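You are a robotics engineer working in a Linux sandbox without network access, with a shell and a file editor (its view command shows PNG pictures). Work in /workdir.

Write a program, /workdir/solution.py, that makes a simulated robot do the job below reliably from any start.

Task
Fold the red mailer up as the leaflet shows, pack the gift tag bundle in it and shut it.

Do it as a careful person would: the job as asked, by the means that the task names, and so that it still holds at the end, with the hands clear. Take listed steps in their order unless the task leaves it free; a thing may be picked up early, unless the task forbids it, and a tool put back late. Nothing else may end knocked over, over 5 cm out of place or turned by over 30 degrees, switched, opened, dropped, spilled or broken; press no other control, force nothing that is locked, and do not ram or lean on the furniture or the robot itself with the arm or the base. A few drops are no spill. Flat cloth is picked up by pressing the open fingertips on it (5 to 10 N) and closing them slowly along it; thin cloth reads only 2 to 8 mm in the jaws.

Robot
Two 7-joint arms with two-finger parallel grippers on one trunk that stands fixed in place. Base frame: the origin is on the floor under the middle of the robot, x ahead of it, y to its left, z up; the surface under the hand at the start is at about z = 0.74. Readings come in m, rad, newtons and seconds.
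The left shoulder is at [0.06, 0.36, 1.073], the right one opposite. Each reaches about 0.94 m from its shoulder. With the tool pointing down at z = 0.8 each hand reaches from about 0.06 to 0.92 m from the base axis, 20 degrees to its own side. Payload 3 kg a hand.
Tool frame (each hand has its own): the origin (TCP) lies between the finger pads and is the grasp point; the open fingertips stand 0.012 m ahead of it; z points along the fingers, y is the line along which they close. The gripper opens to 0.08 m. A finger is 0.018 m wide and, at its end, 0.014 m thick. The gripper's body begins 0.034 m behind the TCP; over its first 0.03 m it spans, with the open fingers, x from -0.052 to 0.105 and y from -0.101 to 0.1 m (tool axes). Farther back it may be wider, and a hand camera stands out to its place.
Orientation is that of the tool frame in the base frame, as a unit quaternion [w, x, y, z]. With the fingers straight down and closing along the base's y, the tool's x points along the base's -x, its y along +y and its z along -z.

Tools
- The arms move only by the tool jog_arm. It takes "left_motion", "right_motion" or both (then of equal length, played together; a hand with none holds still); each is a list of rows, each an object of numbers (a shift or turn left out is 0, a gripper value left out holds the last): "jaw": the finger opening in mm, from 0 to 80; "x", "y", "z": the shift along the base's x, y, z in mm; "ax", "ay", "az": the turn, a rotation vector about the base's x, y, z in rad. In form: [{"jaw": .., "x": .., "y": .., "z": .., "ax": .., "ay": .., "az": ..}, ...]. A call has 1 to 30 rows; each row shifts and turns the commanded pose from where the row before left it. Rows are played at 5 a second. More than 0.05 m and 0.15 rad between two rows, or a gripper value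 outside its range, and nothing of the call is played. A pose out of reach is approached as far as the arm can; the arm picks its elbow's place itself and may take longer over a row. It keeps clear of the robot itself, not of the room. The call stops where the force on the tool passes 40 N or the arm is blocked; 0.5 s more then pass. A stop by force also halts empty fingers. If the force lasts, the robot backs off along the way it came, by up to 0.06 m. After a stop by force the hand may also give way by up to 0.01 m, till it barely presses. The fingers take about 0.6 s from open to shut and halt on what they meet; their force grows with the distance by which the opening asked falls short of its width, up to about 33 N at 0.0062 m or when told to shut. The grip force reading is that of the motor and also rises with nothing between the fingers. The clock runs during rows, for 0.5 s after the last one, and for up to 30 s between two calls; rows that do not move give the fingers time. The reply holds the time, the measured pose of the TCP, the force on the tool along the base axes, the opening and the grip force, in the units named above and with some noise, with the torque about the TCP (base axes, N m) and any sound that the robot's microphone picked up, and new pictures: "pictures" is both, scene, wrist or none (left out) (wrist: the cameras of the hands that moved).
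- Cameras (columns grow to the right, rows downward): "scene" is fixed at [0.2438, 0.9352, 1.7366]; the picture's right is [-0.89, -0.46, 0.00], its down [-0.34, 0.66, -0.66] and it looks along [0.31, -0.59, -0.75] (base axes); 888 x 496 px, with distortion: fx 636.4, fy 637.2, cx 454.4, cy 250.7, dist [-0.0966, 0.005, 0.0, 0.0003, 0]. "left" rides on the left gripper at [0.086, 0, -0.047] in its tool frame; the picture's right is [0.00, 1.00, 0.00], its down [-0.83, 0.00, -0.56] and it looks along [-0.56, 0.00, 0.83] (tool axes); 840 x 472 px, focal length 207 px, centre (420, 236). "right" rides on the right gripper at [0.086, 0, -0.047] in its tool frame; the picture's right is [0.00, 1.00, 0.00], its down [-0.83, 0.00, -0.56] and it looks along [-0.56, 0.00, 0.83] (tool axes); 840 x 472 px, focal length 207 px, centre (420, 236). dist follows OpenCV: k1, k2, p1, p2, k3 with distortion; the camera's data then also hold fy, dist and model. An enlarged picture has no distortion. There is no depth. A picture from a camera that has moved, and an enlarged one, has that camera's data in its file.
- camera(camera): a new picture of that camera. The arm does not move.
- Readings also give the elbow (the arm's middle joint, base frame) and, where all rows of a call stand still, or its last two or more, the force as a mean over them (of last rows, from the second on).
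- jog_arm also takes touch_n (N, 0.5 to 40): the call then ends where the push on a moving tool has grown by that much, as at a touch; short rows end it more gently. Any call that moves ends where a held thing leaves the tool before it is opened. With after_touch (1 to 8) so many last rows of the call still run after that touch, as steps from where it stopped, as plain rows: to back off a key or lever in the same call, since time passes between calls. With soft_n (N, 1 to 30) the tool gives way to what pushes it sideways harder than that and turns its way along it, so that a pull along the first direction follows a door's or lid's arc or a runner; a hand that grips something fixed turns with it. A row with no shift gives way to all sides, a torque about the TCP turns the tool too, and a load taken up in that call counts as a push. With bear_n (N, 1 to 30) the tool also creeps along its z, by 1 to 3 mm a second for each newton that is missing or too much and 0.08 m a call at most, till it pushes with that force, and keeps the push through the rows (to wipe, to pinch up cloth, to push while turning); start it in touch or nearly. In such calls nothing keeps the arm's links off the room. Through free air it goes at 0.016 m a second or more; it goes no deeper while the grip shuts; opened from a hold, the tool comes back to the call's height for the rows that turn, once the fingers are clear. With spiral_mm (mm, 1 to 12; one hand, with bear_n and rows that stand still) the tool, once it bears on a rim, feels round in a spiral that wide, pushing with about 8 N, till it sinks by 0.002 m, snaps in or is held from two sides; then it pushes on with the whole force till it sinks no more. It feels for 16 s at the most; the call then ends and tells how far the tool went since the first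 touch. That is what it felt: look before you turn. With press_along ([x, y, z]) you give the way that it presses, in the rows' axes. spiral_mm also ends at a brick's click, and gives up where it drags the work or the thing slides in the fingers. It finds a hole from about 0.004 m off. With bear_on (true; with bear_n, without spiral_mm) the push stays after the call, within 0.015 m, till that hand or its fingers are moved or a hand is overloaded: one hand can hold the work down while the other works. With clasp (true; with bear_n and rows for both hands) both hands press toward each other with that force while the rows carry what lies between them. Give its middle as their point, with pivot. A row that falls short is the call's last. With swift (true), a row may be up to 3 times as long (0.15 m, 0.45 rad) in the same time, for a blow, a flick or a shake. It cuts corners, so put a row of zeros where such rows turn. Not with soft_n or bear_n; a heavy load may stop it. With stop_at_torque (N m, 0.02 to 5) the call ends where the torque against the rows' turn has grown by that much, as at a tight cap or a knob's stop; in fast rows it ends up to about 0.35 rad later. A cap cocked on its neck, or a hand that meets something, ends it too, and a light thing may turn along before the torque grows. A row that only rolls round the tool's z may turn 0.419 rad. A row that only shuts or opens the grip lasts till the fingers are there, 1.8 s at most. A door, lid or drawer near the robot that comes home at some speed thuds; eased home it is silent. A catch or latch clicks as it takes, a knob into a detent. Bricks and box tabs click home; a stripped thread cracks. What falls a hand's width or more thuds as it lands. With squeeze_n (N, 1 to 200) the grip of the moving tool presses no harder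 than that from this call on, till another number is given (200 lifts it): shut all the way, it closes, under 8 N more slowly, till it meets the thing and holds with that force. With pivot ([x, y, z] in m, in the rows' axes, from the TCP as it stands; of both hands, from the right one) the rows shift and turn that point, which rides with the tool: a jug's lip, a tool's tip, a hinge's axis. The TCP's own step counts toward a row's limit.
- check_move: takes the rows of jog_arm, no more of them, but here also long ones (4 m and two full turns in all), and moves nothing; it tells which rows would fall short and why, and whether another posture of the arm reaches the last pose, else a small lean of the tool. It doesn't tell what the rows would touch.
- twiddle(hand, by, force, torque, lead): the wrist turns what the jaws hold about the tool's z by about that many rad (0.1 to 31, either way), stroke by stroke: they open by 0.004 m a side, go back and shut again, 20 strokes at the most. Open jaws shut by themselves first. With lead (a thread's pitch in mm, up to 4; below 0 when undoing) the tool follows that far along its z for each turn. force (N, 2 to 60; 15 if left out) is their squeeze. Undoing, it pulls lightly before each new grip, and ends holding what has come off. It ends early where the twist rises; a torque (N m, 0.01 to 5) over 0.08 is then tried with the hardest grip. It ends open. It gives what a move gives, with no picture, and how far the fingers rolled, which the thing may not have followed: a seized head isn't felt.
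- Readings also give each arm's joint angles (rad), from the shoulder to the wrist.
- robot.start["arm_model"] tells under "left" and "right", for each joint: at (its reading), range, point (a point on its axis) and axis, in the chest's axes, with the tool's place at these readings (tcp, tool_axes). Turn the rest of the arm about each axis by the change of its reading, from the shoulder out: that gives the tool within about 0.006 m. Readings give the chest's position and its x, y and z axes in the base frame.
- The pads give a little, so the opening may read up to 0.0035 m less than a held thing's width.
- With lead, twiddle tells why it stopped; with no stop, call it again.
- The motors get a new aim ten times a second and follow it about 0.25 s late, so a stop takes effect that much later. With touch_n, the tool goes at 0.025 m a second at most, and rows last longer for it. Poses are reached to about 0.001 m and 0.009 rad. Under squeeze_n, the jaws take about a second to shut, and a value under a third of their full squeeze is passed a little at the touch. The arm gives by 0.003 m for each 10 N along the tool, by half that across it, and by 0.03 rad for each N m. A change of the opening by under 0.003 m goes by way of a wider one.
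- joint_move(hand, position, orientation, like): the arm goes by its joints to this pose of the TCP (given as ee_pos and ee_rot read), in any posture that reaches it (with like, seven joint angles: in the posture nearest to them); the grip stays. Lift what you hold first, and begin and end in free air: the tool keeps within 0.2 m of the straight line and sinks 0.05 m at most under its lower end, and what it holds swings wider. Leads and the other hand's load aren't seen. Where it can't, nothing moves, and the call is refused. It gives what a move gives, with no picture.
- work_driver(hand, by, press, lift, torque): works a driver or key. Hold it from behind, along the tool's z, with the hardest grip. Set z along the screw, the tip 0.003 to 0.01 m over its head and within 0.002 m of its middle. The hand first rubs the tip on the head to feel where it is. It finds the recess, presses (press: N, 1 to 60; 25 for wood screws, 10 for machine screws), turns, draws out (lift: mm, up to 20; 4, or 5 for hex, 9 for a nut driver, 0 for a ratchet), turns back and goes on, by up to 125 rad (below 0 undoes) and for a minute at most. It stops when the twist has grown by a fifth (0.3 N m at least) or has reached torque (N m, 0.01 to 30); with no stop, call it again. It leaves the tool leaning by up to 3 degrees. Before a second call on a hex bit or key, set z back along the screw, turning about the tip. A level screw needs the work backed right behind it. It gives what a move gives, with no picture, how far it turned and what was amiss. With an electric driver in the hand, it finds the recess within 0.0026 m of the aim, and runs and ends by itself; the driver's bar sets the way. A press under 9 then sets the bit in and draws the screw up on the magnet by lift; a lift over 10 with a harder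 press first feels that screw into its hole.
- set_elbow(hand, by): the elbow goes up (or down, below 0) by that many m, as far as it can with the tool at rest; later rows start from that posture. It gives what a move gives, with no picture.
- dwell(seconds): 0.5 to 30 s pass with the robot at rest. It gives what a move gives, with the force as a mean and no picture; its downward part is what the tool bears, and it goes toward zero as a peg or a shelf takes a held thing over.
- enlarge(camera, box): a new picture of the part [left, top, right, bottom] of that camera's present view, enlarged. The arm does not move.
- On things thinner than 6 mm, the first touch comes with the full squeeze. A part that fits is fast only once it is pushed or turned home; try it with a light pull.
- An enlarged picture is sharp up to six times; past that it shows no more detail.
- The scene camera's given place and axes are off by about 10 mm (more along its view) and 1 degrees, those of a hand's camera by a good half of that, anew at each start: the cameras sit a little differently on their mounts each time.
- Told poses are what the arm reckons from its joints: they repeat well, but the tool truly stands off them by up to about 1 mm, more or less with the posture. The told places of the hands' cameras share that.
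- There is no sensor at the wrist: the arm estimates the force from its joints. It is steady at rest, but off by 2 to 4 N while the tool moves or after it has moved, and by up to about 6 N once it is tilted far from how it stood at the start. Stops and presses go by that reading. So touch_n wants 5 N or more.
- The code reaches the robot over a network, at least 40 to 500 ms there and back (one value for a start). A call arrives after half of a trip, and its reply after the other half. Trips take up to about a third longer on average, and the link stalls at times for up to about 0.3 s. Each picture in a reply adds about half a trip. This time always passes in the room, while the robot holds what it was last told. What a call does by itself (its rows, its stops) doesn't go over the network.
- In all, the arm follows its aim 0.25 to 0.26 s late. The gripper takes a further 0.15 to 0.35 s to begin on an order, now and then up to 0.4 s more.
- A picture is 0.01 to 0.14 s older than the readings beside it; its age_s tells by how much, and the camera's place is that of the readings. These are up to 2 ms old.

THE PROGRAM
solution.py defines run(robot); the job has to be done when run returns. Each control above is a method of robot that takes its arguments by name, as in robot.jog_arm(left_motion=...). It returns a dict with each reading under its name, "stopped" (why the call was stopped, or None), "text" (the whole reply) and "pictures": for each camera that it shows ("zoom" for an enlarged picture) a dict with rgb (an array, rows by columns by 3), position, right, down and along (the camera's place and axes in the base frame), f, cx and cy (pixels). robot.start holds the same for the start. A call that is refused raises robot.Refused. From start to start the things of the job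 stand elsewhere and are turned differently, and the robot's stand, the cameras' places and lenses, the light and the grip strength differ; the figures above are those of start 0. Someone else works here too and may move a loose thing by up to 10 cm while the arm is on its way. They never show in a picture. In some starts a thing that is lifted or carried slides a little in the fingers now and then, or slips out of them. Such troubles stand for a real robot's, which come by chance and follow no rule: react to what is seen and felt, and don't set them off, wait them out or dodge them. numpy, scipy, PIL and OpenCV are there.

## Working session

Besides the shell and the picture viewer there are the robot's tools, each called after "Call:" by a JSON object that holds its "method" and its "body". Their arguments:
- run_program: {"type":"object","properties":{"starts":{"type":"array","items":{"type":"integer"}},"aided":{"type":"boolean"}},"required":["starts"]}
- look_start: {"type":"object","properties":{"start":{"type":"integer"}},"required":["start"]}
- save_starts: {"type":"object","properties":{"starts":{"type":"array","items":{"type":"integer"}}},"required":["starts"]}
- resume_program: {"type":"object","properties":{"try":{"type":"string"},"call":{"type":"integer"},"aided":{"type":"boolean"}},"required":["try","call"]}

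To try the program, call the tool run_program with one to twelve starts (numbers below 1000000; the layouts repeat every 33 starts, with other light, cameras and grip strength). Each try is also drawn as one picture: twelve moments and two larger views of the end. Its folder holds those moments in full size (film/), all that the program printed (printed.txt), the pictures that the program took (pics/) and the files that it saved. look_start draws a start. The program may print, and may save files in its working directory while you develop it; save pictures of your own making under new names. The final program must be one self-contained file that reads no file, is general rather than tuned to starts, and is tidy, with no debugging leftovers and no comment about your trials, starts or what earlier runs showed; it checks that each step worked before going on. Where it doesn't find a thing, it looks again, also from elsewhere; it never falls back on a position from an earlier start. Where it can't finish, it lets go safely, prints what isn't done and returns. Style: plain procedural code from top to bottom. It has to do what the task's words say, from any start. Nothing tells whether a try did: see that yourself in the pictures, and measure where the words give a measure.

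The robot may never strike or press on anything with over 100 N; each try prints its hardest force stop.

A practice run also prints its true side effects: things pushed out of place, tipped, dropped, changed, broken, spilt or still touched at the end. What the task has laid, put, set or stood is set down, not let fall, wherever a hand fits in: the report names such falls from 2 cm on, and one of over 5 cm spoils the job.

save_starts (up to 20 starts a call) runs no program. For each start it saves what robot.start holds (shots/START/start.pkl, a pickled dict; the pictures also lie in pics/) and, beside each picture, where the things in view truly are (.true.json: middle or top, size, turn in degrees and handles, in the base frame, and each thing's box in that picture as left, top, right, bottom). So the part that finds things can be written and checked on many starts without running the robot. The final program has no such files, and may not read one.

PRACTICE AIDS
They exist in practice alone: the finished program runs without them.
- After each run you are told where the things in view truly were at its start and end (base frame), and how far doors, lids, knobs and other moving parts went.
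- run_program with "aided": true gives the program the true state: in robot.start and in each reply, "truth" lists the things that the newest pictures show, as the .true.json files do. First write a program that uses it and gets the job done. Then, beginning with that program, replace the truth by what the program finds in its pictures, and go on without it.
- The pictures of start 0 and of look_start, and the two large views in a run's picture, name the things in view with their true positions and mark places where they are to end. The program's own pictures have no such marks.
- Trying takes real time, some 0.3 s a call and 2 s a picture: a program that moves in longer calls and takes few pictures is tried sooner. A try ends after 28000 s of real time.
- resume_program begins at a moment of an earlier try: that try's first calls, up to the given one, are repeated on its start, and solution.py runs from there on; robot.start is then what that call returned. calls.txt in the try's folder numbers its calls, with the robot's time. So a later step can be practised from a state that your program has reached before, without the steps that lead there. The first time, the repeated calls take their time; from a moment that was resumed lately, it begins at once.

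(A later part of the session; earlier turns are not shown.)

Call:
{"method": "run_program", "body": {"starts": [55,56,57,61,62,64,66,68,69,70,81,96]}}

```text
start 55: the program ran to its end; ended at 781 s after 352 calls; force stops 2, the hardest at 40 N; side effects: none; picture: runs/061_start55/film.png
truly, at the start (base frame, m): red mailer middle [0.586, 0.066, 0.741], turned 68.0 degrees; gift tag bundle middle [0.73, -0.16, 0.751], turned -162.0 degrees; red mailer inside top [0.583, 0.068, 0.742], turned 68.0 degrees; red mailer left inner wall middle [0.524, -0.087, 0.741], turned to 0.0 degrees (shut 90.0, open 0.0); red mailer left wall top middle [0.534, -0.062, 0.741], turned to 0.0 degrees (shut 90.0, open 0.0); red mailer right back ear middle [0.555, 0.194, 0.741], turned to 0.0 degrees (shut 90.0, open 0.0); red mailer right inner wall middle [0.648, 0.219, 0.741], turned to 0.0 degrees (shut 90.0, open 0.0); red mailer right lid wing middle [0.476, 0.215, 0.741], turned to 0.0 degrees (shut 90.0, open 0.0); red mailer left outer wall middle [0.545, -0.036, 0.741], turned to -0.0 degrees (shut 90.0, open 0.0); red mailer right wall top middle [0.638, 0.195, 0.741], turned to 0.0 degrees (shut 90.0, open 0.0); red mailer right outer wall middle [0.628, 0.169, 0.741], turned to -0.0 degrees (shut 90.0, open 0.0); red mailer left front ear middle [0.618, -0.061, 0.741], turned to -0.0 degrees (shut 90.0, open 0.0); red mailer left back ear middle [0.475, -0.003, 0.741], turned to 0.0 degrees (shut 90.0, open 0.0); red mailer back wall middle [0.513, 0.096, 0.741], turned to -0.0 degrees (shut 90.0, open 0.0); red mailer right front ear middle [0.698, 0.136, 0.741], turned to -0.0 degrees (shut 90.0, open 0.0); red mailer lid middle [0.442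, 0.125, 0.741], turned to -0.0 degrees (shut 90.0, open 0.0)
truly, at the end (base frame, m): red mailer middle [0.64, 0.023, 0.741], turned -90.0 degrees; gift tag bundle middle [0.628, -0.089, 0.751], turned -180.0 degrees; red mailer inside top [0.644, 0.023, 0.742], turned -90.0 degrees; red mailer right lid wing middle [0.709, -0.073, 0.844], turned to -0.0 degrees (shut 90.0, open 0.0); reindeer hind leg middle [0.602, -0.54, 0.754], turned -90.0 degrees; red mailer right wall top middle [0.641, -0.061, 0.791], turned to 88.2 degrees (shut 90.0, open 0.0); red mailer right outer wall middle [0.641, -0.063, 0.766], turned to 89.5 degrees (shut 90.0, open 0.0); brush tree middle [0.612, 0.785, 0.78], turned -90.0 degrees; red mailer right inner wall middle [0.641, -0.059, 0.767], turned to 92.3 degrees (shut 90.0, open 0.0); red mailer right front ear middle [0.61, -0.061, 0.765], turned to 89.5 degrees (shut 90.0, open 0.0); red mailer right back ear middle [0.673, -0.061, 0.766], turned to 89.4 degrees (shut 90.0, open 0.0); brush tree middle [0.697, 0.775, 0.78], turned -90.0 degrees; red mailer tuck flap middle [0.722, 0.023, 0.915], turned to 0.5 degrees (shut 90.0, open 0.0); lamp post middle [0.517, 0.805, 0.778], turned -90.0 degrees; red mailer lid middle [0.708, 0.023, 0.842], turned to -5.8 degrees (shut 90.0, open 0.0); ribbed rest middle [0.602, -0.625, 0.746], turned 0.0 degrees
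truly, parts that move: red mailer left inner wall turns from 90 (shut) to 0 (open) degrees: 0 at the start, 0 to 107.7 on the way, 91.2 at the end; red mailer left wall top turns from 90 (shut) to 0 (open) degrees: 0 at the start, -0.6 to 88.7 on the way, 88 at the end; red mailer right back ear turns from 90 (shut) to 0 (open) degrees: 0 at the start, -11.1 to 150.5 on the way, 89.4 at the end; red mailer right inner wall turns from 90 (shut) to 0 (open) degrees: 0 at the start, 0 to 106.1 on the way, 92.3 at the end; red mailer right lid wing turns from 90 (shut) to 0 (open) degrees: 0 at the start, 0 to 0.1 on the way, -0 at the end; red mailer left outer wall turns from 90 (shut) to 0 (open) degrees: -0 at the start, -0.1 to 90.5 on the way, 89.4 at the end; red mailer right wall top turns from 90 (shut) to 0 (open) degrees: 0 at the start, 0 to 95.9 on the way, 88.2 at the end; red mailer right outer wall turns from 90 (shut) to 0 (open) degrees: -0 at the start, -0 to 90.5 on the way, 89.5 at the end
Not done: packing, shutting (the gift tag bundle is not in the mailer).

start 56: the program ran to its end; ended at 688 s after 317 calls; force stops 0; side effects: none; picture: runs/061_start56/film.png
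truly, at the start (base frame, m): red mailer middle [0.644, -0.004, 0.741], turned -49.0 degrees; gift tag bundle middle [0.845, -0.224, 0.751], turned 98.0 degrees; red mailer inside top [0.647, -0.001, 0.742], turned -49.0 degrees; red mailer left back ear middle [0.632, 0.127, 0.741], turned to 0.0 degrees (shut 90.0, open 0.0); red mailer left lid wing middle [0.7, 0.172, 0.741], turned to 0.0 degrees (shut 90.0, open 0.0); red mailer left outer wall middle [0.571, 0.08, 0.741], turned to -0.0 degrees (shut 90.0, open 0.0); red mailer left wall top middle [0.553, 0.101, 0.741], turned to 0.0 degrees (shut 90.0, open 0.0); red mailer left inner wall middle [0.535, 0.121, 0.741], turned to 0.0 degrees (shut 90.0, open 0.0); red mailer back wall middle [0.703, 0.048, 0.741], turned to -0.0 degrees (shut 90.0, open 0.0); red mailer lid middle [0.761, 0.099, 0.741], turned to -0.0 degrees (shut 90.0, open 0.0); red mailer left front ear middle [0.516, 0.026, 0.741], turned to -0.0 degrees (shut 90.0, open 0.0); red mailer tuck flap middle [0.817, 0.147, 0.741], turned to -0.0 degrees (shut 90.0, open 0.0); red mailer front wall middle [0.585, -0.055, 0.741], turned to 0.0 degrees (shut 90.0, open 0.0); red mailer right front ear middle [0.656, -0.135, 0.741], turned to -0.0 degrees (shut 90.0, open 0.0); red mailer right lid wing middle [0.826, 0.028, 0.741], turned to 0.0 degrees (shut 90.0, open 0.0); red mailer right back ear middle [0.772, -0.034, 0.741], turned to 0.0 degrees (shut 90.0, open 0.0)
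truly, at the end (base frame, m): red mailer middle [0.662, 0.012, 0.741], turned 0.0 degrees; gift tag bundle middle [0.663, 0.014, 0.753], turned -91.0 degrees; red mailer inside top [0.662, 0.016, 0.742], turned 0.0 degrees; reindeer hind leg middle [0.702, -0.54, 0.754], turned -90.0 degrees; lamp post middle [0.617, 0.805, 0.778], turned -90.0 degrees; brush tree middle [0.712, 0.785, 0.78], turned -90.0 degrees; reindeer foreleg middle [0.702, -0.597, 0.754], turned -90.0 degrees; red mailer front wall middle [0.661, -0.042, 0.766], turned to 89.5 degrees (shut 90.0, open 0.0); red mailer tuck flap middle [0.661, -0.04, 0.765], turned to 88.2 degrees (shut 90.0, open 0.0); red mailer left front ear middle [0.578, -0.018, 0.765], turned to 89.5 degrees (shut 90.0, open 0.0); brush tree middle [0.797, 0.775, 0.78], turned -90.0 degrees; ribbed rest middle [0.702, -0.625, 0.746], turned 0.0 degrees; red mailer lid middle [0.662, 0.012, 0.789], turned to 91.3 degrees (shut 90.0, open 0.0); red mailer left wall top middle [0.578, 0.013, 0.791], turned to 87.7 degrees (shut 90.0, open 0.0); red mailer right front ear middle [0.745, -0.019, 0.765], turned to 89.5 degrees (shut 90.0, open 0.0); reindeer hind leg middle [0.702, -0.654, 0.754], turned -90.0 degrees
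truly, parts that move: red mailer left back ear turns from 90 (shut) to 0 (open) degrees: 0 at the start, -22.8 to 149 on the way, 89.5 at the end; red mailer left lid wing turns from 90 (shut) to 0 (open) degrees: 0 at the start, 0 to 172 on the way, 99.8 at the end; red mailer left outer wall turns from 90 (shut) to 0 (open) degrees: -0 at the start, -0 to 90.5 on the way, 89.5 at the end; red mailer left wall top turns from 90 (shut) to 0 (open) degrees: 0 at the start, 0 to 87.9 on the way, 87.7 at the end; red mailer left inner wall turns from 90 (shut) to 0 (open) degrees: 0 at the start, 0 to 109 on the way, 91.5 at the end; red mailer back wall turns from 90 (shut) to 0 (open) degrees: -0 at the start, -0.1 to 150.5 on the way, 91 at the end; red mailer lid turns from 90 (shut) to 0 (open) degrees: -0 at the start, -33.4 to 91.3 on the way, 91.3 at the end; red mailer left front ear turns from 90 (shut) to 0 (open) degrees: -0 at the start, -64.3 to 161.3 on the way, 89.5 at the end
The mailer is folded, packed and shut.

start 57: the program ran to its end; ended at 720 s after 332 calls; force stops 1, the hardest at 40 N; side effects: none; picture: runs/061_start57/film.png
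truly, at the start (base frame, m): red mailer middle [0.675, 0.006, 0.741], turned 16.0 degrees; gift tag bundle middle [0.714, -0.203, 0.751], turned 148.0 degrees; red mailer inside top [0.674, 0.01, 0.742], turned 16.0 degrees; red mailer left lid wing middle [0.539, 0.132, 0.741], turned to 0.0 degrees (shut 90.0, open 0.0); red mailer tuck flap middle [0.612, 0.228, 0.741], turned to -0.0 degrees (shut 90.0, open 0.0); red mailer lid middle [0.632, 0.156, 0.741], turned to -0.0 degrees (shut 90.0, open 0.0); red mailer left back ear middle [0.552, 0.051, 0.741], turned to 0.0 degrees (shut 90.0, open 0.0); red mailer left front ear middle [0.594, -0.097, 0.741], turned to -0.0 degrees (shut 90.0, open 0.0); red mailer back wall middle [0.653, 0.082, 0.741], turned to -0.0 degrees (shut 90.0, open 0.0); red mailer left inner wall middle [0.516, -0.039, 0.741], turned to 0.0 degrees (shut 90.0, open 0.0); red mailer left outer wall middle [0.569, -0.024, 0.741], turned to -0.0 degrees (shut 90.0, open 0.0); red mailer right lid wing middle [0.724, 0.185, 0.741], turned to 0.0 degrees (shut 90.0, open 0.0); red mailer left wall top middle [0.542, -0.032, 0.741], turned to 0.0 degrees (shut 90.0, open 0.0); red mailer front wall middle [0.697, -0.069, 0.741], turned to 0.0 degrees (shut 90.0, open 0.0); red mailer right back ear middle [0.756, 0.11, 0.741], turned to 0.0 degrees (shut 90.0, open 0.0); red mailer right outer wall middle [0.782, 0.037, 0.741], turned to -0.0 degrees (shut 90.0, open 0.0)
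truly, at the end (base frame, m): red mailer middle [0.61, 0.012, 0.741], turned -1.0 degrees; gift tag bundle middle [0.611, 0.016, 0.753], turned -90.0 degrees; red mailer inside top [0.61, 0.016, 0.742], turned -1.0 degrees; brush tree middle [0.662, 0.685, 0.78], turned -90.0 degrees; lamp post middle [0.567, 0.705, 0.778], turned -90.0 degrees; brush tree middle [0.747, 0.675, 0.78], turned -90.0 degrees; little snowman middle [0.547, 0.795, 0.77], turned -90.0 degrees; red mailer front wall middle [0.61, -0.042, 0.766], turned to 89.3 degrees (shut 90.0, open 0.0); red mailer tuck flap middle [0.61, -0.04, 0.765], turned to 88.3 degrees (shut 90.0, open 0.0); reindeer hind leg middle [0.652, -0.64, 0.754], turned -90.0 degrees; red mailer right front ear middle [0.694, -0.019, 0.765], turned to 89.5 degrees (shut 90.0, open 0.0); red mailer lid middle [0.61, 0.012, 0.789], turned to 91.2 degrees (shut 90.0, open 0.0); red mailer left front ear middle [0.526, -0.018, 0.765], turned to 89.5 degrees (shut 90.0, open 0.0); red mailer right wall top middle [0.694, 0.011, 0.791], turned to 89.4 degrees (shut 90.0, open 0.0); red mailer right lid wing middle [0.685, 0.01, 0.771], turned to 99.4 degrees (shut 90.0, open 0.0); red mailer left wall top middle [0.526, 0.013, 0.791], turned to 88.6 degrees (shut 90.0, open 0.0)
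truly, parts that move: red mailer left lid wing turns from 90 (shut) to 0 (open) degrees: 0 at the start, 0 to 172 on the way, 100.4 at the end; red mailer tuck flap turns from 90 (shut) to 0 (open) degrees: -0 at the start, -0.7 to 115.4 on the way, 88.3 at the end; red mailer lid turns from 90 (shut) to 0 (open) degrees: -0 at the start, -34.4 to 91.2 on the way, 91.2 at the end; red mailer left back ear turns from 90 (shut) to 0 (open) degrees: 0 at the start, -27.5 to 149 on the way, 89.5 at the end; red mailer left front ear turns from 90 (shut) to 0 (open) degrees: -0 at the start, -69.7 to 162.5 on the way, 89.5 at the end; red mailer back wall turns from 90 (shut) to 0 (open) degrees: -0 at the start, -0.2 to 152.7 on the way, 91.1 at the end; red mailer left inner wall turns from 90 (shut) to 0 (open) degrees: 0 at the start, 0 to 98.2 on the way, 90.6 at the end; red mailer left outer wall turns from 90 (shut) to 0 (open) degrees: -0 at the start, -0 to 90.5 on the way, 89.5 at the end
The mailer is folded, packed and shut.

start 61: the program ran to its end; ended at 691 s after 305 calls; force stops 0; side effects: none; picture: runs/061_start61/film.png
truly, at the start (base frame, m): red mailer middle [0.621, 0.175, 0.741], turned -87.0 degrees; gift tag bundle middle [0.712, -0.157, 0.751], turned -124.0 degrees; red mailer inside top [0.625, 0.175, 0.742], turned -87.0 degrees; red mailer left front ear middle [0.539, 0.278, 0.741], turned to -0.0 degrees (shut 90.0, open 0.0); red mailer front wall middle [0.542, 0.171, 0.741], turned to 0.0 degrees (shut 90.0, open 0.0); red mailer left outer wall middle [0.615, 0.286, 0.741], turned to -0.0 degrees (shut 90.0, open 0.0); red mailer left wall top middle [0.614, 0.313, 0.741], turned to 0.0 degrees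 (shut 90.0, open 0.0); red mailer left inner wall middle [0.613, 0.34, 0.741], turned to 0.0 degrees (shut 90.0, open 0.0); red mailer right front ear middle [0.549, 0.065, 0.741], turned to -0.0 degrees (shut 90.0, open 0.0); red mailer left back ear middle [0.692, 0.285, 0.741], turned to 0.0 degrees (shut 90.0, open 0.0); red mailer back wall middle [0.699, 0.178, 0.741], turned to -0.0 degrees (shut 90.0, open 0.0); red mailer right outer wall middle [0.626, 0.064, 0.741], turned to -0.0 degrees (shut 90.0, open 0.0); red mailer right wall top middle [0.627, 0.037, 0.741], turned to 0.0 degrees (shut 90.0, open 0.0); red mailer right inner wall middle [0.628, 0.01, 0.741], turned to 0.0 degrees (shut 90.0, open 0.0); red mailer right back ear middle [0.702, 0.072, 0.741], turned to 0.0 degrees (shut 90.0, open 0.0); red mailer left lid wing middle [0.774, 0.278, 0.741], turned to 0.0 degrees (shut 90.0, open 0.0)
truly, at the end (base frame, m): red mailer middle [0.61, 0.013, 0.741], turned 0.0 degrees; gift tag bundle middle [0.611, 0.014, 0.753], turned -90.0 degrees; red mailer inside top [0.61, 0.017, 0.742], turned 0.0 degrees; reindeer hind leg middle [0.652, -0.54, 0.754], turned -90.0 degrees; brush tree middle [0.662, 0.785, 0.78], turned -90.0 degrees; reindeer foreleg middle [0.652, -0.597, 0.754], turned -90.0 degrees; lamp post middle [0.567, 0.805, 0.778], turned -90.0 degrees; red mailer front wall middle [0.609, -0.041, 0.766], turned to 89.4 degrees (shut 90.0, open 0.0); brush tree middle [0.747, 0.775, 0.78], turned -90.0 degrees; red mailer tuck flap middle [0.61, -0.039, 0.765], turned to 88.2 degrees (shut 90.0, open 0.0); ribbed rest middle [0.652, -0.625, 0.746], turned 0.0 degrees; red mailer right front ear middle [0.693, -0.018, 0.765],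 turned to 89.5 degrees (shut 90.0, open 0.0); red mailer lid middle [0.61, 0.013, 0.789], turned to 91.3 degrees (shut 90.0, open 0.0); red mailer left front ear middle [0.526, -0.017, 0.765], turned to 89.5 degrees (shut 90.0, open 0.0); red mailer right wall top middle [0.694, 0.012, 0.791], turned to 87.5 degrees (shut 90.0, open 0.0); red mailer right lid wing middle [0.684, 0.011, 0.771], turned to 99.4 degrees (shut 90.0, open 0.0)
truly, parts that move: red mailer left front ear turns from 90 (shut) to 0 (open) degrees: -0 at the start, -67.7 to 160.4 on the way, 89.5 at the end; red mailer front wall turns from 90 (shut) to 0 (open) degrees: 0 at the start, 0 to 160.1 on the way, 89.4 at the end; red mailer left outer wall turns from 90 (shut) to 0 (open) degrees: -0 at the start, -0 to 90.5 on the way, 89.5 at the end; red mailer left wall top turns from 90 (shut) to 0 (open) degrees: 0 at the start, 0 to 101.8 on the way, 89.2 at the end; red mailer left inner wall turns from 90 (shut) to 0 (open) degrees: 0 at the start, 0 to 107.9 on the way, 90 at the end; red mailer right front ear turns from 90 (shut) to 0 (open) degrees: -0 at the start, -67.7 to 158.9 on the way, 89.5 at the end; red mailer left back ear turns from 90 (shut) to 0 (open) degrees: 0 at the start, -27.5 to 152.9 on the way, 89.5 at the end; red mailer back wall turns from 90 (shut) to 0 (open) degrees: -0 at the start, -0.1 to 152.8 on the way, 91 at the end
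The mailer is folded, packed and shut.

start 62: the program ran to its end; ended at 684 s after 308 calls; force stops 0; side effects: none; picture: runs/061_start62/film.png
truly, at the start (base frame, m): red mailer middle [0.61, 0.027, 0.741], turned -78.0 degrees; gift tag bundle middle [0.72, -0.236, 0.751], turned -47.0 degrees; red mailer inside top [0.614, 0.027, 0.742], turned -78.0 degrees; red mailer left inner wall middle [0.577, 0.188, 0.741], turned to 0.0 degrees (shut 90.0, open 0.0); red mailer left front ear middle [0.514, 0.116, 0.741], turned to -0.0 degrees (shut 90.0, open 0.0); red mailer left wall top middle [0.583, 0.162, 0.741], turned to 0.0 degrees (shut 90.0, open 0.0); red mailer left outer wall middle [0.588, 0.135, 0.741], turned to -0.0 degrees (shut 90.0, open 0.0); red mailer right inner wall middle [0.644, -0.135, 0.741], turned to 0.0 degrees (shut 90.0, open 0.0); red mailer right front ear middle [0.557, -0.093, 0.741], turned to -0.0 degrees (shut 90.0, open 0.0); red mailer right wall top middle [0.638, -0.109, 0.741], turned to 0.0 degrees (shut 90.0, open 0.0); red mailer left back ear middle [0.664, 0.146, 0.741], turned to 0.0 degrees (shut 90.0, open 0.0); red mailer right outer wall middle [0.633, -0.082, 0.741], turned to -0.0 degrees (shut 90.0, open 0.0); red mailer front wall middle [0.534, 0.011, 0.741], turned to 0.0 degrees (shut 90.0, open 0.0); red mailer right back ear middle [0.707, -0.062, 0.741], turned to 0.0 degrees (shut 90.0, open 0.0); red mailer back wall middle [0.687, 0.042, 0.741], turned to -0.0 degrees (shut 90.0, open 0.0); red mailer left lid wing middle [0.746, 0.152, 0.741], turned to 0.0 degrees (shut 90.0, open 0.0)
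truly, at the end (base frame, m): red mailer middle [0.613, 0.015, 0.741], turned 0.0 degrees; gift tag bundle middle [0.612, 0.017, 0.753], turned 91.0 degrees; red mailer inside top [0.613, 0.019, 0.742], turned 0.0 degrees; reindeer hind leg middle [0.652, -0.54, 0.754], turned -90.0 degrees; brush tree middle [0.662, 0.785, 0.78], turned -90.0 degrees; reindeer foreleg middle [0.652, -0.597, 0.754], turned -90.0 degrees; lamp post middle [0.567, 0.805, 0.778], turned -90.0 degrees; brush tree middle [0.747, 0.775, 0.78], turned -90.0 degrees; red mailer front wall middle [0.613, -0.039, 0.766], turned to 89.2 degrees (shut 90.0, open 0.0); red mailer tuck flap middle [0.613, -0.037, 0.765], turned to 88.5 degrees (shut 90.0, open 0.0); ribbed rest middle [0.652, -0.625, 0.746], turned 0.0 degrees; red mailer right front ear middle [0.696, -0.016, 0.765], turned to 89.5 degrees (shut 90.0, open 0.0); red mailer left front ear middle [0.529, -0.016, 0.765], turned to 89.5 degrees (shut 90.0, open 0.0); reindeer hind leg middle [0.652, -0.654, 0.754], turned -90.0 degrees; red mailer lid middle [0.613, 0.015, 0.789], turned to 91.0 degrees (shut 90.0, open 0.0); red mailer right wall top middle [0.697, 0.015, 0.791], turned to 89.8 degrees (shut 90.0, open 0.0)
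truly, parts that move: red mailer left inner wall turns from 90 (shut) to 0 (open) degrees: 0 at the start, 0 to 109.3 on the way, 91.4 at the end; red mailer left front ear turns from 90 (shut) to 0 (open) degrees: -0 at the start, -71.7 to 160.9 on the way, 89.5 at the end; red mailer left wall top turns from 90 (shut) to 0 (open) degrees: 0 at the start, 0 to 88.3 on the way, 87.8 at the end; red mailer left outer wall turns from 90 (shut) to 0 (open) degrees: -0 at the start, -0 to 90.5 on the way, 89.5 at the end; red mailer right inner wall turns from 90 (shut) to 0 (open) degrees: 0 at the start, 0 to 108.6 on the way, 89.3 at the end; red mailer right front ear turns from 90 (shut) to 0 (open) degrees: -0 at the start, -68.8 to 159.7 on the way, 89.5 at the end; red mailer right wall top turns from 90 (shut) to 0 (open) degrees: 0 at the start, 0 to 93.6 on the way, 89.8 at the end; red mailer left back ear turns from 90 (shut) to 0 (open) degrees: 0 at the start, -28.8 to 149.9 on the way, 89.5 at the end
The mailer is folded, packed and shut.

start 64: the program ran to its end; ended at 676 s after 314 calls; force stops 0; side effects: none; picture: runs/061_start64/film.png
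truly, at the start (base frame, m): red mailer middle [0.538, 0.059, 0.741], turned -108.0 degrees; gift tag bundle middle [0.729, -0.124, 0.751], turned 63.0 degrees; red mailer inside top [0.542, 0.058, 0.742], turned -108.0 degrees; red mailer right inner wall middle [0.488, -0.098, 0.741], turned to 0.0 degrees (shut 90.0, open 0.0); red mailer right back ear middle [0.579, -0.066, 0.741], turned to 0.0 degrees (shut 90.0, open 0.0); red mailer right wall top middle [0.496, -0.073, 0.741], turned to 0.0 degrees (shut 90.0, open 0.0); red mailer right lid wing middle [0.659, -0.081, 0.741], turned to 0.0 degrees (shut 90.0, open 0.0); red mailer left inner wall middle [0.589, 0.216, 0.741], turned to 0.0 degrees (shut 90.0, open 0.0); red mailer left front ear middle [0.498, 0.184, 0.741], turned to -0.0 degrees (shut 90.0, open 0.0); red mailer left wall top middle [0.581, 0.191, 0.741], turned to 0.0 degrees (shut 90.0, open 0.0); red mailer right outer wall middle [0.504, -0.047, 0.741], turned to -0.0 degrees (shut 90.0, open 0.0); red mailer left outer wall middle [0.572, 0.165, 0.741], turned to -0.0 degrees (shut 90.0, open 0.0); red mailer left back ear middle [0.644, 0.137, 0.741], turned to 0.0 degrees (shut 90.0, open 0.0); red mailer right front ear middle [0.433, -0.019, 0.741], turned to -0.0 degrees (shut 90.0, open 0.0); red mailer front wall middle [0.464, 0.083, 0.741], turned to 0.0 degrees (shut 90.0, open 0.0); reindeer hind leg middle [0.602, -0.54, 0.754], turned -90.0 degrees
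truly, at the end (base frame, m): red mailer middle [0.562, 0.013, 0.741], turned -1.0 degrees; gift tag bundle middle [0.561, 0.018, 0.753], turned 88.0 degrees; red mailer inside top [0.562, 0.017, 0.742], turned -1.0 degrees; reindeer hind leg middle [0.602, -0.54, 0.754], turned -90.0 degrees; brush tree middle [0.612, 0.785, 0.78], turned -90.0 degrees; brush tree middle [0.697, 0.775, 0.78], turned -90.0 degrees; red mailer front wall middle [0.561, -0.041, 0.766], turned to 89.4 degrees (shut 90.0, open 0.0); lamp post middle [0.517, 0.805, 0.778], turned -90.0 degrees; red mailer tuck flap middle [0.561, -0.039, 0.765], turned to 88.2 degrees (shut 90.0, open 0.0); red mailer right front ear middle [0.645, -0.019, 0.765], turned to 89.5 degrees (shut 90.0, open 0.0); ribbed rest middle [0.602, -0.625, 0.746], turned 0.0 degrees; red mailer right wall top middle [0.645, 0.012, 0.791], turned to 89.5 degrees (shut 90.0, open 0.0); red mailer lid middle [0.562, 0.013, 0.789], turned to 91.3 degrees (shut 90.0, open 0.0); red mailer right lid wing middle [0.636, 0.011, 0.771], turned to 98.7 degrees (shut 90.0, open 0.0); red mailer right inner wall middle [0.642, 0.012, 0.767], turned to 89.7 degrees (shut 90.0, open 0.0); red mailer right outer wall middle [0.648, 0.012, 0.766], turned to 89.5 degrees (shut 90.0, open 0.0)
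truly, parts that move: red mailer right inner wall turns from 90 (shut) to 0 (open) degrees: 0 at the start, 0 to 108 on the way, 89.7 at the end; red mailer right back ear turns from 90 (shut) to 0 (open) degrees: 0 at the start, -11.2 to 151.3 on the way, 89.5 at the end; red mailer right wall top turns from 90 (shut) to 0 (open) degrees: 0 at the start, 0 to 97 on the way, 89.5 at the end; red mailer right lid wing turns from 90 (shut) to 0 (open) degrees: 0 at the start, -1.4 to 172 on the way, 98.7 at the end; red mailer left inner wall turns from 90 (shut) to 0 (open) degrees: 0 at the start, 0 to 109 on the way, 90.8 at the end; red mailer left front ear turns from 90 (shut) to 0 (open) degrees: -0 at the start, -65.8 to 161.2 on the way, 89.5 at the end; red mailer left wall top turns from 90 (shut) to 0 (open) degrees: 0 at the start, 0 to 88.8 on the way, 88.4 at the end; red mailer right outer wall turns from 90 (shut) to 0 (open) degrees: -0 at the start, -0 to 90.4 on the way, 89.5 at the end
The mailer is folded, packed and shut.

start 66: the program ran to its end; ended at 858 s after 422 calls; force stops 0; side effects: none; picture: runs/061_start66/film.png
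truly, at the start (base frame, m): red mailer middle [0.653, 0.206, 0.741], turned -4.0 degrees; gift tag bundle middle [0.577, -0.008, 0.751], turned 180.0 degrees; red mailer inside top [0.653, 0.21, 0.742], turned -4.0 degrees; red mailer left inner wall middle [0.488, 0.216, 0.741], turned to 0.0 degrees (shut 90.0, open 0.0); red mailer left front ear middle [0.542, 0.136, 0.741], turned to -0.0 degrees (shut 90.0, open 0.0); red mailer left back ear middle [0.551, 0.289, 0.741], turned to 0.0 degrees (shut 90.0, open 0.0); red mailer left wall top middle [0.515, 0.214, 0.741], turned to 0.0 degrees (shut 90.0, open 0.0); red mailer left lid wing middle [0.567, 0.369, 0.741], turned to 0.0 degrees (shut 90.0, open 0.0); red mailer left outer wall middle [0.542, 0.213, 0.741], turned to -0.0 degrees (shut 90.0, open 0.0); red mailer front wall middle [0.648, 0.128, 0.741], turned to 0.0 degrees (shut 90.0, open 0.0); red mailer back wall middle [0.658, 0.284, 0.741], turned to -0.0 degrees (shut 90.0, open 0.0); red mailer lid middle [0.662, 0.361, 0.741], turned to -0.0 degrees (shut 90.0, open 0.0); red mailer tuck flap middle [0.667, 0.436, 0.741], turned to -0.0 degrees (shut 90.0, open 0.0); red mailer right front ear middle [0.754, 0.123, 0.741], turned to -0.0 degrees (shut 90.0, open 0.0); red mailer right outer wall middle [0.763, 0.199, 0.741], turned to -0.0 degrees (shut 90.0, open 0.0); red mailer right lid wing middle [0.758, 0.358, 0.741], turned to 0.0 degrees (shut 90.0, open 0.0)
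truly, at the end (base frame, m): red mailer middle [0.61, 0.013, 0.741], turned 0.0 degrees; gift tag bundle middle [0.613, 0.014, 0.753], turned -89.0 degrees; red mailer inside top [0.61, 0.017, 0.742], turned 0.0 degrees; reindeer hind leg middle [0.652, -0.439, 0.754], turned -90.0 degrees; reindeer foreleg middle [0.652, -0.497, 0.754], turned -90.0 degrees; ribbed rest middle [0.652, -0.525, 0.746], turned 0.0 degrees; reindeer hind leg middle [0.652, -0.553, 0.754], turned -90.0 degrees; red mailer front wall middle [0.611, -0.041, 0.766], turned to 89.3 degrees (shut 90.0, open 0.0); reindeer foreleg middle [0.652, -0.611, 0.754], turned -90.0 degrees; red mailer tuck flap middle [0.611, -0.039, 0.765], turned to 88.3 degrees (shut 90.0, open 0.0); red mailer right front ear middle [0.694, -0.017, 0.765], turned to 89.5 degrees (shut 90.0, open 0.0); red mailer left front ear middle [0.527, -0.018, 0.765], turned to 89.5 degrees (shut 90.0, open 0.0); red mailer lid middle [0.61, 0.013, 0.789], turned to 91.1 degrees (shut 90.0, open 0.0); red mailer right wall top middle [0.694, 0.014, 0.791], turned to 88.4 degrees (shut 90.0, open 0.0); red mailer right lid wing middle [0.685, 0.012, 0.771], turned to 98.9 degrees (shut 90.0, open 0.0); red mailer left wall top middle [0.526, 0.013, 0.791], turned to 90.1 degrees (shut 90.0, open 0.0)
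truly, parts that move: red mailer left inner wall turns from 90 (shut) to 0 (open) degrees: 0 at the start, -0.2 to 107.9 on the way, 89.1 at the end; red mailer left front ear turns from 90 (shut) to 0 (open) degrees: -0 at the start, -71.7 to 162.1 on the way, 89.5 at the end; red mailer left back ear turns from 90 (shut) to 0 (open) degrees: 0 at the start, -27.8 to 149.9 on the way, 89.5 at the end; red mailer left wall top turns from 90 (shut) to 0 (open) degrees: 0 at the start, -0.2 to 99.7 on the way, 90.1 at the end; red mailer left lid wing turns from 90 (shut) to 0 (open) degrees: 0 at the start, 0 to 172 on the way, 99.6 at the end; red mailer left outer wall turns from 90 (shut) to 0 (open) degrees: -0 at the start, -0 to 90.4 on the way, 89.5 at the end; red mailer front wall turns from 90 (shut) to 0 (open) degrees: 0 at the start, 0 to 161.2 on the way, 89.3 at the end; red mailer back wall turns from 90 (shut) to 0 (open) degrees: -0 at the start, -0.1 to 153 on the way, 91.1 at the end
The mailer is folded, packed and shut.

start 68: the program ran to its end; ended at 811 s after 367 calls; force stops 0; side effects: none; picture: runs/061_start68/film.png
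truly, at the start (base frame, m): red mailer middle [0.529, 0.229, 0.741], turned 25.0 degrees; gift tag bundle middle [0.725, 0.016, 0.751], turned -122.0 degrees; red mailer inside top [0.528, 0.232, 0.742], turned 25.0 degrees; red mailer left lid wing middle [0.375, 0.331, 0.741], turned to 0.0 degrees (shut 90.0, open 0.0); red mailer tuck flap middle [0.432, 0.437, 0.741], turned to 0.0 degrees (shut 90.0, open 0.0); red mailer lid middle [0.463, 0.37, 0.741], turned to -0.0 degrees (shut 90.0, open 0.0); reindeer hind leg middle [0.602, -0.553, 0.754], turned -90.0 degrees; reindeer foreleg middle [0.602, -0.497, 0.754], turned -90.0 degrees; red mailer back wall middle [0.496, 0.3, 0.741], turned to -0.0 degrees (shut 90.0, open 0.0); red mailer left back ear middle [0.4, 0.253, 0.741], turned to 0.0 degrees (shut 90.0, open 0.0); reindeer foreleg middle [0.602, -0.611, 0.754], turned -90.0 degrees; ribbed rest middle [0.602, -0.525, 0.746], turned 0.0 degrees; red mailer right lid wing middle [0.549, 0.412, 0.741], turned to 0.0 degrees (shut 90.0, open 0.0); reindeer hind leg middle [0.602, -0.439, 0.754], turned -90.0 degrees; red mailer right back ear middle [0.593, 0.344, 0.741], turned to 0.0 degrees (shut 90.0, open 0.0); red mailer left outer wall middle [0.429, 0.182, 0.741], turned to -0.0 degrees (shut 90.0, open 0.0)
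truly, at the end (base frame, m): red mailer middle [0.565, 0.014, 0.741], turned 0.0 degrees; gift tag bundle middle [0.562, 0.015, 0.753], turned -89.0 degrees; red mailer inside top [0.565, 0.018, 0.742], turned 0.0 degrees; reindeer hind leg middle [0.602, -0.439, 0.754], turned -90.0 degrees; reindeer foreleg middle [0.602, -0.497, 0.754], turned -90.0 degrees; ribbed rest middle [0.602, -0.525, 0.746], turned 0.0 degrees; reindeer hind leg middle [0.602, -0.553, 0.754], turned -90.0 degrees; reindeer foreleg middle [0.602, -0.611, 0.754], turned -90.0 degrees; red mailer front wall middle [0.565, -0.04, 0.766], turned to 89.1 degrees (shut 90.0, open 0.0); red mailer tuck flap middle [0.566, -0.038, 0.765], turned to 88.6 degrees (shut 90.0, open 0.0); red mailer right front ear middle [0.649, -0.017, 0.765], turned to 89.5 degrees (shut 90.0, open 0.0); red mailer right wall top middle [0.649, 0.014, 0.791], turned to 87.5 degrees (shut 90.0, open 0.0); red mailer lid middle [0.565, 0.014, 0.789], turned to 90.9 degrees (shut 90.0, open 0.0); red mailer right lid wing middle [0.64, 0.012, 0.771], turned to 99.4 degrees (shut 90.0, open 0.0); red mailer right inner wall middle [0.646, 0.014, 0.767], turned to 91.6 degrees (shut 90.0, open 0.0); red mailer right outer wall middle [0.651, 0.014, 0.766], turned to 89.5 degrees (shut 90.0, open 0.0)
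truly, parts that move: red mailer left lid wing turns from 90 (shut) to 0 (open) degrees: 0 at the start, -0.2 to 172 on the way, 99.4 at the end; red mailer tuck flap turns from 90 (shut) to 0 (open) degrees: 0 at the start, -1.2 to 116 on the way, 88.6 at the end; red mailer lid turns from 90 (shut) to 0 (open) degrees: -0 at the start, -31 to 90.9 on the way, 90.9 at the end; red mailer back wall turns from 90 (shut) to 0 (open) degrees: -0 at the start, -0.1 to 153.1 on the way, 91.4 at the end; red mailer left back ear turns from 90 (shut) to 0 (open) degrees: 0 at the start, -28 to 147.5 on the way, 89.5 at the end; red mailer right lid wing turns from 90 (shut) to 0 (open) degrees: 0 at the start, -0.1 to 172 on the way, 99.4 at the end; red mailer right back ear turns from 90 (shut) to 0 (open) degrees: 0 at the start, -11.1 to 153.1 on the way, 89.5 at the end; red mailer left outer wall turns from 90 (shut) to 0 (open) degrees: -0 at the start, -0.1 to 90.5 on the way, 89.5 at the end
The mailer is folded, packed and shut.

start 69: the program ran to its end; ended at 706 s after 323 calls; force stops 1, the hardest at 40 N; side effects: none; picture: runs/061_start69/film.png
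truly, at the start (base frame, m): red mailer middle [0.59, -0.023, 0.741], turned -94.0 degrees; gift tag bundle middle [0.798, -0.225, 0.751], turned -57.0 degrees; red mailer inside top [0.594, -0.023, 0.742], turned -94.0 degrees; red mailer left front ear middle [0.52, 0.088, 0.741], turned to -0.0 degrees (shut 90.0, open 0.0); red mailer left inner wall middle [0.6, 0.142, 0.741], turned to 0.0 degrees (shut 90.0, open 0.0); red mailer left wall top middle [0.599, 0.115, 0.741], turned to 0.0 degrees (shut 90.0, open 0.0); red mailer left outer wall middle [0.597, 0.088, 0.741], turned to -0.0 degrees (shut 90.0, open 0.0); red mailer right inner wall middle [0.58, -0.188, 0.741], turned to 0.0 degrees (shut 90.0, open 0.0); red mailer left back ear middle [0.674, 0.079, 0.741], turned to 0.0 degrees (shut 90.0, open 0.0); red mailer front wall middle [0.512, -0.018, 0.741], turned to 0.0 degrees (shut 90.0, open 0.0); red mailer right wall top middle [0.582, -0.161, 0.741], turned to 0.0 degrees (shut 90.0, open 0.0); red mailer right front ear middle [0.507, -0.125, 0.741], turned to -0.0 degrees (shut 90.0, open 0.0); red mailer right outer wall middle [0.583, -0.134, 0.741], turned to -0.0 degrees (shut 90.0, open 0.0); red mailer back wall middle [0.669, -0.028, 0.741], turned to -0.0 degrees (shut 90.0, open 0.0); red mailer right back ear middle [0.66, -0.134, 0.741], turned to 0.0 degrees (shut 90.0, open 0.0); red mailer left lid wing middle [0.754, 0.063, 0.741], turned to 0.0 degrees (shut 90.0, open 0.0)
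truly, at the end (base frame, m): red mailer middle [0.608, 0.015, 0.741], turned 0.0 degrees; gift tag bundle middle [0.61, 0.019, 0.753], turned 90.0 degrees; red mailer inside top [0.608, 0.019, 0.742], turned 0.0 degrees; brush tree middle [0.662, 0.735, 0.78], turned -90.0 degrees; lamp post middle [0.567, 0.755, 0.778], turned -90.0 degrees; brush tree middle [0.747, 0.725, 0.78], turned -90.0 degrees; reindeer hind leg middle [0.652, -0.59, 0.754], turned -90.0 degrees; red mailer front wall middle [0.608, -0.039, 0.766], turned to 89.5 degrees (shut 90.0, open 0.0); red mailer tuck flap middle [0.608, -0.037, 0.765], turned to 88.1 degrees (shut 90.0, open 0.0); red mailer right front ear middle [0.692, -0.016, 0.765], turned to 89.5 degrees (shut 90.0, open 0.0); reindeer foreleg middle [0.652, -0.647, 0.754], turned -90.0 degrees; red mailer left front ear middle [0.524, -0.016, 0.765], turned to 89.5 degrees (shut 90.0, open 0.0); red mailer lid middle [0.608, 0.015, 0.789], turned to 91.3 degrees (shut 90.0, open 0.0); little snowman middle [0.547, 0.845, 0.77], turned -90.0 degrees; red mailer right wall top middle [0.692, 0.015, 0.791], turned to 88.1 degrees (shut 90.0, open 0.0); red mailer right lid wing middle [0.683, 0.014, 0.771], turned to 99.1 degrees (shut 90.0, open 0.0)
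truly, parts that move: red mailer left front ear turns from 90 (shut) to 0 (open) degrees: -0 at the start, -71.6 to 158.7 on the way, 89.5 at the end; red mailer left inner wall turns from 90 (shut) to 0 (open) degrees: 0 at the start, 0 to 112.2 on the way, 92.8 at the end; red mailer left wall top turns from 90 (shut) to 0 (open) degrees: 0 at the start, 0 to 87.9 on the way, 86.4 at the end; red mailer left outer wall turns from 90 (shut) to 0 (open) degrees: -0 at the start, -0 to 90.2 on the way, 89.5 at the end; red mailer right inner wall turns from 90 (shut) to 0 (open) degrees: 0 at the start, 0 to 105.2 on the way, 91.1 at the end; red mailer left back ear turns from 90 (shut) to 0 (open) degrees: 0 at the start, -27.5 to 150.2 on the way, 89.5 at the end; red mailer front wall turns from 90 (shut) to 0 (open) degrees: 0 at the start, -0.2 to 161.2 on the way, 89.5 at the end; red mailer right wall top turns from 90 (shut) to 0 (open) degrees: 0 at the start, 0 to 92.8 on the way, 88.1 at the end
The mailer is folded, packed and shut.

start 70: the program ran to its end; ended at 772 s after 344 calls; force stops 3, the hardest at 40 N; side effects: none; picture: runs/061_start70/film.png
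truly, at the start (base frame, m): red mailer middle [0.604, 0.182, 0.741], turned -116.0 degrees; gift tag bundle middle [0.683, -0.028, 0.752], turned -109.0 degrees; red mailer inside top [0.608, 0.18, 0.742], turned -116.0 degrees; red mailer front wall middle [0.534, 0.217, 0.741], turned to -0.0 degrees (shut 90.0, open 0.0); red mailer left front ear middle [0.582, 0.312, 0.741], turned to -0.0 degrees (shut 90.0, open 0.0); red mailer right front ear middle [0.488, 0.12, 0.741], turned to -0.0 degrees (shut 90.0, open 0.0); red mailer left outer wall middle [0.653, 0.282, 0.741], turned to -0.0 degrees (shut 90.0, open 0.0); red mailer left wall top middle [0.665, 0.306, 0.741], turned to 0.0 degrees (shut 90.0, open 0.0); red mailer right outer wall middle [0.555, 0.082, 0.741], turned to 0.0 degrees (shut 90.0, open 0.0); red mailer left inner wall middle [0.677, 0.33, 0.741], turned to 0.0 degrees (shut 90.0, open 0.0); red mailer right wall top middle [0.543, 0.058, 0.741], turned to 0.0 degrees (shut 90.0, open 0.0); red mailer right lid wing middle [0.704, 0.026, 0.741], turned to -0.0 degrees (shut 90.0, open 0.0); reindeer hind leg middle [0.602, -0.439, 0.754], turned -90.0 degrees; red mailer right inner wall middle [0.532, 0.034, 0.741], turned to 0.0 degrees (shut 90.0, open 0.0); red mailer right back ear middle [0.626, 0.053, 0.741], turned to 0.0 degrees (shut 90.0, open 0.0); red mailer back wall middle [0.675, 0.147, 0.741], turned to -0.0 degrees (shut 90.0, open 0.0)
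truly, at the end (base frame, m): red mailer middle [0.563, 0.013, 0.741], turned 0.0 degrees; gift tag bundle middle [0.563, 0.017, 0.753], turned -90.0 degrees; red mailer inside top [0.563, 0.017, 0.742], turned 0.0 degrees; reindeer hind leg middle [0.602, -0.439, 0.754], turned -90.0 degrees; reindeer foreleg middle [0.602, -0.497, 0.754], turned -90.0 degrees; ribbed rest middle [0.602, -0.525, 0.746], turned 0.0 degrees; reindeer hind leg middle [0.602, -0.553, 0.754], turned -90.0 degrees; red mailer front wall middle [0.563, -0.041, 0.766], turned to 89.4 degrees (shut 90.0, open 0.0); red mailer tuck flap middle [0.564, -0.039, 0.765], turned to 88.3 degrees (shut 90.0, open 0.0); red mailer right front ear middle [0.647, -0.017, 0.765], turned to 89.5 degrees (shut 90.0, open 0.0); red mailer right wall top middle [0.647, 0.013, 0.791], turned to 87.8 degrees (shut 90.0, open 0.0); red mailer lid middle [0.563, 0.013, 0.789], turned to 91.2 degrees (shut 90.0, open 0.0); red mailer right lid wing middle [0.638, 0.012, 0.771], turned to 99.5 degrees (shut 90.0, open 0.0); red mailer right inner wall middle [0.644, 0.013, 0.767], turned to 91.5 degrees (shut 90.0, open 0.0); red mailer right outer wall middle [0.649, 0.013, 0.766], turned to 89.5 degrees (shut 90.0, open 0.0); red mailer left front ear middle [0.48, -0.018, 0.765], turned to 89.5 degrees (shut 90.0, open 0.0)
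truly, parts that move: red mailer front wall turns from 90 (shut) to 0 (open) degrees: -0 at the start, -0.2 to 161.1 on the way, 89.4 at the end; red mailer left front ear turns from 90 (shut) to 0 (open) degrees: -0 at the start, -71.5 to 158.2 on the way, 89.5 at the end; red mailer right front ear turns from 90 (shut) to 0 (open) degrees: -0 at the start, -70.8 to 159.8 on the way, 89.5 at the end; red mailer left outer wall turns from 90 (shut) to 0 (open) degrees: -0 at the start, -0 to 90.5 on the way, 89.5 at the end; red mailer left wall top turns from 90 (shut) to 0 (open) degrees: 0 at the start, 0 to 94 on the way, 91.1 at the end; red mailer right outer wall turns from 90 (shut) to 0 (open) degrees: 0 at the start, 0 to 90.4 on the way, 89.5 at the end; red mailer left inner wall turns from 90 (shut) to 0 (open) degrees: 0 at the start, 0 to 106.3 on the way, 88 at the end; red mailer right wall top turns from 90 (shut) to 0 (open) degrees: 0 at the start, 0 to 100.6 on the way, 87.8 at the end
The mailer is folded, packed and shut.

start 81: the program ran to its end; ended at 754 s after 318 calls; force stops 0; side effects: none; picture: runs/061_start81/film.png
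truly, at the start (base frame, m): red mailer middle [0.595, 0.052, 0.741], turned -17.0 degrees; gift tag bundle middle [0.664, -0.204, 0.751], turned 82.0 degrees; red mailer inside top [0.596, 0.056, 0.742], turned -17.0 degrees; red mailer left back ear middle [0.515, 0.156, 0.741], turned to 0.0 degrees (shut 90.0, open 0.0); red mailer left wall top middle [0.463, 0.092, 0.741], turned to 0.0 degrees (shut 90.0, open 0.0); red mailer left outer wall middle [0.489, 0.084, 0.741], turned to -0.0 degrees (shut 90.0, open 0.0); red mailer left lid wing middle [0.549, 0.231, 0.741], turned to 0.0 degrees (shut 90.0, open 0.0); red mailer left inner wall middle [0.437, 0.1, 0.741], turned to 0.0 degrees (shut 90.0, open 0.0); red mailer back wall middle [0.618, 0.127, 0.741], turned to -0.0 degrees (shut 90.0, open 0.0); red mailer lid middle [0.64, 0.201, 0.741], turned to -0.0 degrees (shut 90.0, open 0.0); red mailer left front ear middle [0.471, 0.009, 0.741], turned to -0.0 degrees (shut 90.0, open 0.0); red mailer right front ear middle [0.675, -0.053, 0.741], turned to -0.0 degrees (shut 90.0, open 0.0); red mailer front wall middle [0.572, -0.023, 0.741], turned to 0.0 degrees (shut 90.0, open 0.0); red mailer tuck flap middle [0.662, 0.272, 0.741], turned to -0.0 degrees (shut 90.0, open 0.0); red mailer right back ear middle [0.719, 0.094, 0.741], turned to 0.0 degrees (shut 90.0, open 0.0); red mailer right lid wing middle [0.733, 0.175, 0.741], turned to 0.0 degrees (shut 90.0, open 0.0)
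truly, at the end (base frame, m): red mailer middle [0.564, 0.014, 0.741], turned 0.0 degrees; gift tag bundle middle [0.564, 0.018, 0.753], turned 90.0 degrees; red mailer inside top [0.564, 0.018, 0.742], turned 0.0 degrees; brush tree middle [0.612, 0.735, 0.78], turned -90.0 degrees; brush tree middle [0.697, 0.725, 0.78], turned -90.0 degrees; lamp post middle [0.517, 0.755, 0.778], turned -90.0 degrees; reindeer hind leg middle [0.602, -0.59, 0.754], turned -90.0 degrees; red mailer front wall middle [0.565, -0.039, 0.766], turned to 89.4 degrees (shut 90.0, open 0.0); red mailer tuck flap middle [0.565, -0.037, 0.765], turned to 88.2 degrees (shut 90.0, open 0.0); red mailer right front ear middle [0.648, -0.016, 0.765], turned to 89.5 degrees (shut 90.0, open 0.0); reindeer foreleg middle [0.602, -0.647, 0.754], turned -90.0 degrees; red mailer right wall top middle [0.648, 0.015, 0.791], turned to 87.2 degrees (shut 90.0, open 0.0); red mailer lid middle [0.564, 0.015, 0.789], turned to 91.2 degrees (shut 90.0, open 0.0); red mailer right lid wing middle [0.639, 0.014, 0.771], turned to 100.3 degrees (shut 90.0, open 0.0); red mailer right inner wall middle [0.645, 0.015, 0.767], turned to 92.0 degrees (shut 90.0, open 0.0); red mailer right outer wall middle [0.65, 0.015, 0.766], turned to 89.5 degrees (shut 90.0, open 0.0)
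truly, parts that move: red mailer left back ear turns from 90 (shut) to 0 (open) degrees: 0 at the start, -28.2 to 151.1 on the way, 89.5 at the end; red mailer left wall top turns from 90 (shut) to 0 (open) degrees: 0 at the start, 0 to 92 on the way, 87.6 at the end; red mailer left outer wall turns from 90 (shut) to 0 (open) degrees: -0 at the start, -0 to 90.3 on the way, 89.5 at the end; red mailer left lid wing turns from 90 (shut) to 0 (open) degrees: 0 at the start, 0 to 172 on the way, 100.1 at the end; red mailer left inner wall turns from 90 (shut) to 0 (open) degrees: 0 at the start, 0 to 105.3 on the way, 91.5 at the end; red mailer back wall turns from 90 (shut) to 0 (open) degrees: -0 at the start, -0 to 153.1 on the way, 91 at the end; red mailer lid turns from 90 (shut) to 0 (open) degrees: -0 at the start, -35.2 to 91.2 on the way, 91.2 at the end; red mailer left front ear turns from 90 (shut) to 0 (open) degrees: -0 at the start, -72.2 to 157.6 on the way, 89.5 at the end
The mailer is folded, packed and shut.

start 96: the program ran to its end; ended at 775 s after 315 calls; force stops 1, the hardest at 40 N; side effects: none; picture: runs/061_start96/film.png
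truly, at the start (base frame, m): red mailer middle [0.633, 0.128, 0.741], turned -161.0 degrees; gift tag bundle middle [0.681, -0.209, 0.751], turned -147.0 degrees; red mailer inside top [0.634, 0.125, 0.742], turned -161.0 degrees; red mailer front wall middle [0.607, 0.202, 0.741], turned to 0.0 degrees (shut 90.0, open 0.0); red mailer left front ear middle [0.708, 0.237, 0.741], turned to -0.0 degrees (shut 90.0, open 0.0); red mailer right front ear middle [0.507, 0.165, 0.741], turned to -0.0 degrees (shut 90.0, open 0.0); red mailer right lid wing middle [0.595, -0.052, 0.741], turned to 0.0 degrees (shut 90.0, open 0.0); red mailer left outer wall middle [0.738, 0.165, 0.741], turned to -0.0 degrees (shut 90.0, open 0.0); red mailer tuck flap middle [0.709, -0.089, 0.741], turned to -0.0 degrees (shut 90.0, open 0.0); red mailer left wall top middle [0.763, 0.175, 0.741], turned to 0.0 degrees (shut 90.0, open 0.0); red mailer right outer wall middle [0.528, 0.091, 0.741], turned to -0.0 degrees (shut 90.0, open 0.0); red mailer left inner wall middle [0.789, 0.184, 0.741], turned to 0.0 degrees (shut 90.0, open 0.0); red mailer right wall top middle [0.503, 0.082, 0.741], turned to 0.0 degrees (shut 90.0, open 0.0); red mailer lid middle [0.685, -0.018, 0.741], turned to -0.0 degrees (shut 90.0, open 0.0); red mailer right back ear middle [0.558, 0.02, 0.741], turned to 0.0 degrees (shut 90.0, open 0.0); red mailer right inner wall middle [0.477, 0.073, 0.741], turned to 0.0 degrees (shut 90.0, open 0.0)
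truly, at the end (base frame, m): red mailer middle [0.563, 0.011, 0.741], turned -1.0 degrees; gift tag bundle middle [0.564, 0.013, 0.753], turned -91.0 degrees; red mailer inside top [0.563, 0.015, 0.742], turned -1.0 degrees; reindeer hind leg middle [0.602, -0.54, 0.754], turned -90.0 degrees; brush tree middle [0.612, 0.785, 0.78], turned -90.0 degrees; brush tree middle [0.697, 0.775, 0.78], turned -90.0 degrees; red mailer front wall middle [0.562, -0.042, 0.766], turned to 89.4 degrees (shut 90.0, open 0.0); red mailer tuck flap middle [0.563, -0.04, 0.765], turned to 88.3 degrees (shut 90.0, open 0.0); lamp post middle [0.517, 0.805, 0.778], turned -90.0 degrees; red mailer right front ear middle [0.646, -0.02, 0.765], turned to 89.5 degrees (shut 90.0, open 0.0); ribbed rest middle [0.602, -0.625, 0.746], turned 0.0 degrees; red mailer right wall top middle [0.647, 0.01, 0.791], turned to 87.2 degrees (shut 90.0, open 0.0); red mailer lid middle [0.563, 0.012, 0.789], turned to 91.2 degrees (shut 90.0, open 0.0); red mailer right lid wing middle [0.637, 0.009, 0.771], turned to 100.4 degrees (shut 90.0, open 0.0); red mailer right inner wall middle [0.644, 0.01, 0.767], turned to 91.9 degrees (shut 90.0, open 0.0); red mailer right outer wall middle [0.649, 0.01, 0.766], turned to 89.5 degrees (shut 90.0, open 0.0)
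truly, parts that move: red mailer front wall turns from 90 (shut) to 0 (open) degrees: 0 at the start, 0 to 161.1 on the way, 89.4 at the end; red mailer left front ear turns from 90 (shut) to 0 (open) degrees: -0 at the start, -71.7 to 157.7 on the way, 89.5 at the end; red mailer right front ear turns from 90 (shut) to 0 (open) degrees: -0 at the start, -69.3 to 161.8 on the way, 89.5 at the end; red mailer right lid wing turns from 90 (shut) to 0 (open) degrees: 0 at the start, 0 to 172 on the way, 100.4 at the end; red mailer left outer wall turns from 90 (shut) to 0 (open) degrees: -0 at the start, -0 to 90.5 on the way, 89.5 at the end; red mailer tuck flap turns from 90 (shut) to 0 (open) degrees: -0 at the start, -0.8 to 115.4 on the way, 88.3 at the end; red mailer left wall top turns from 90 (shut) to 0 (open) degrees: 0 at the start, 0 to 92.3 on the way, 87.7 at the end; red mailer right outer wall turns from 90 (shut) to 0 (open) degrees: -0 at the start, -0 to 90.5 on the way, 89.5 at the end
The mailer is folded, packed and shut.
```

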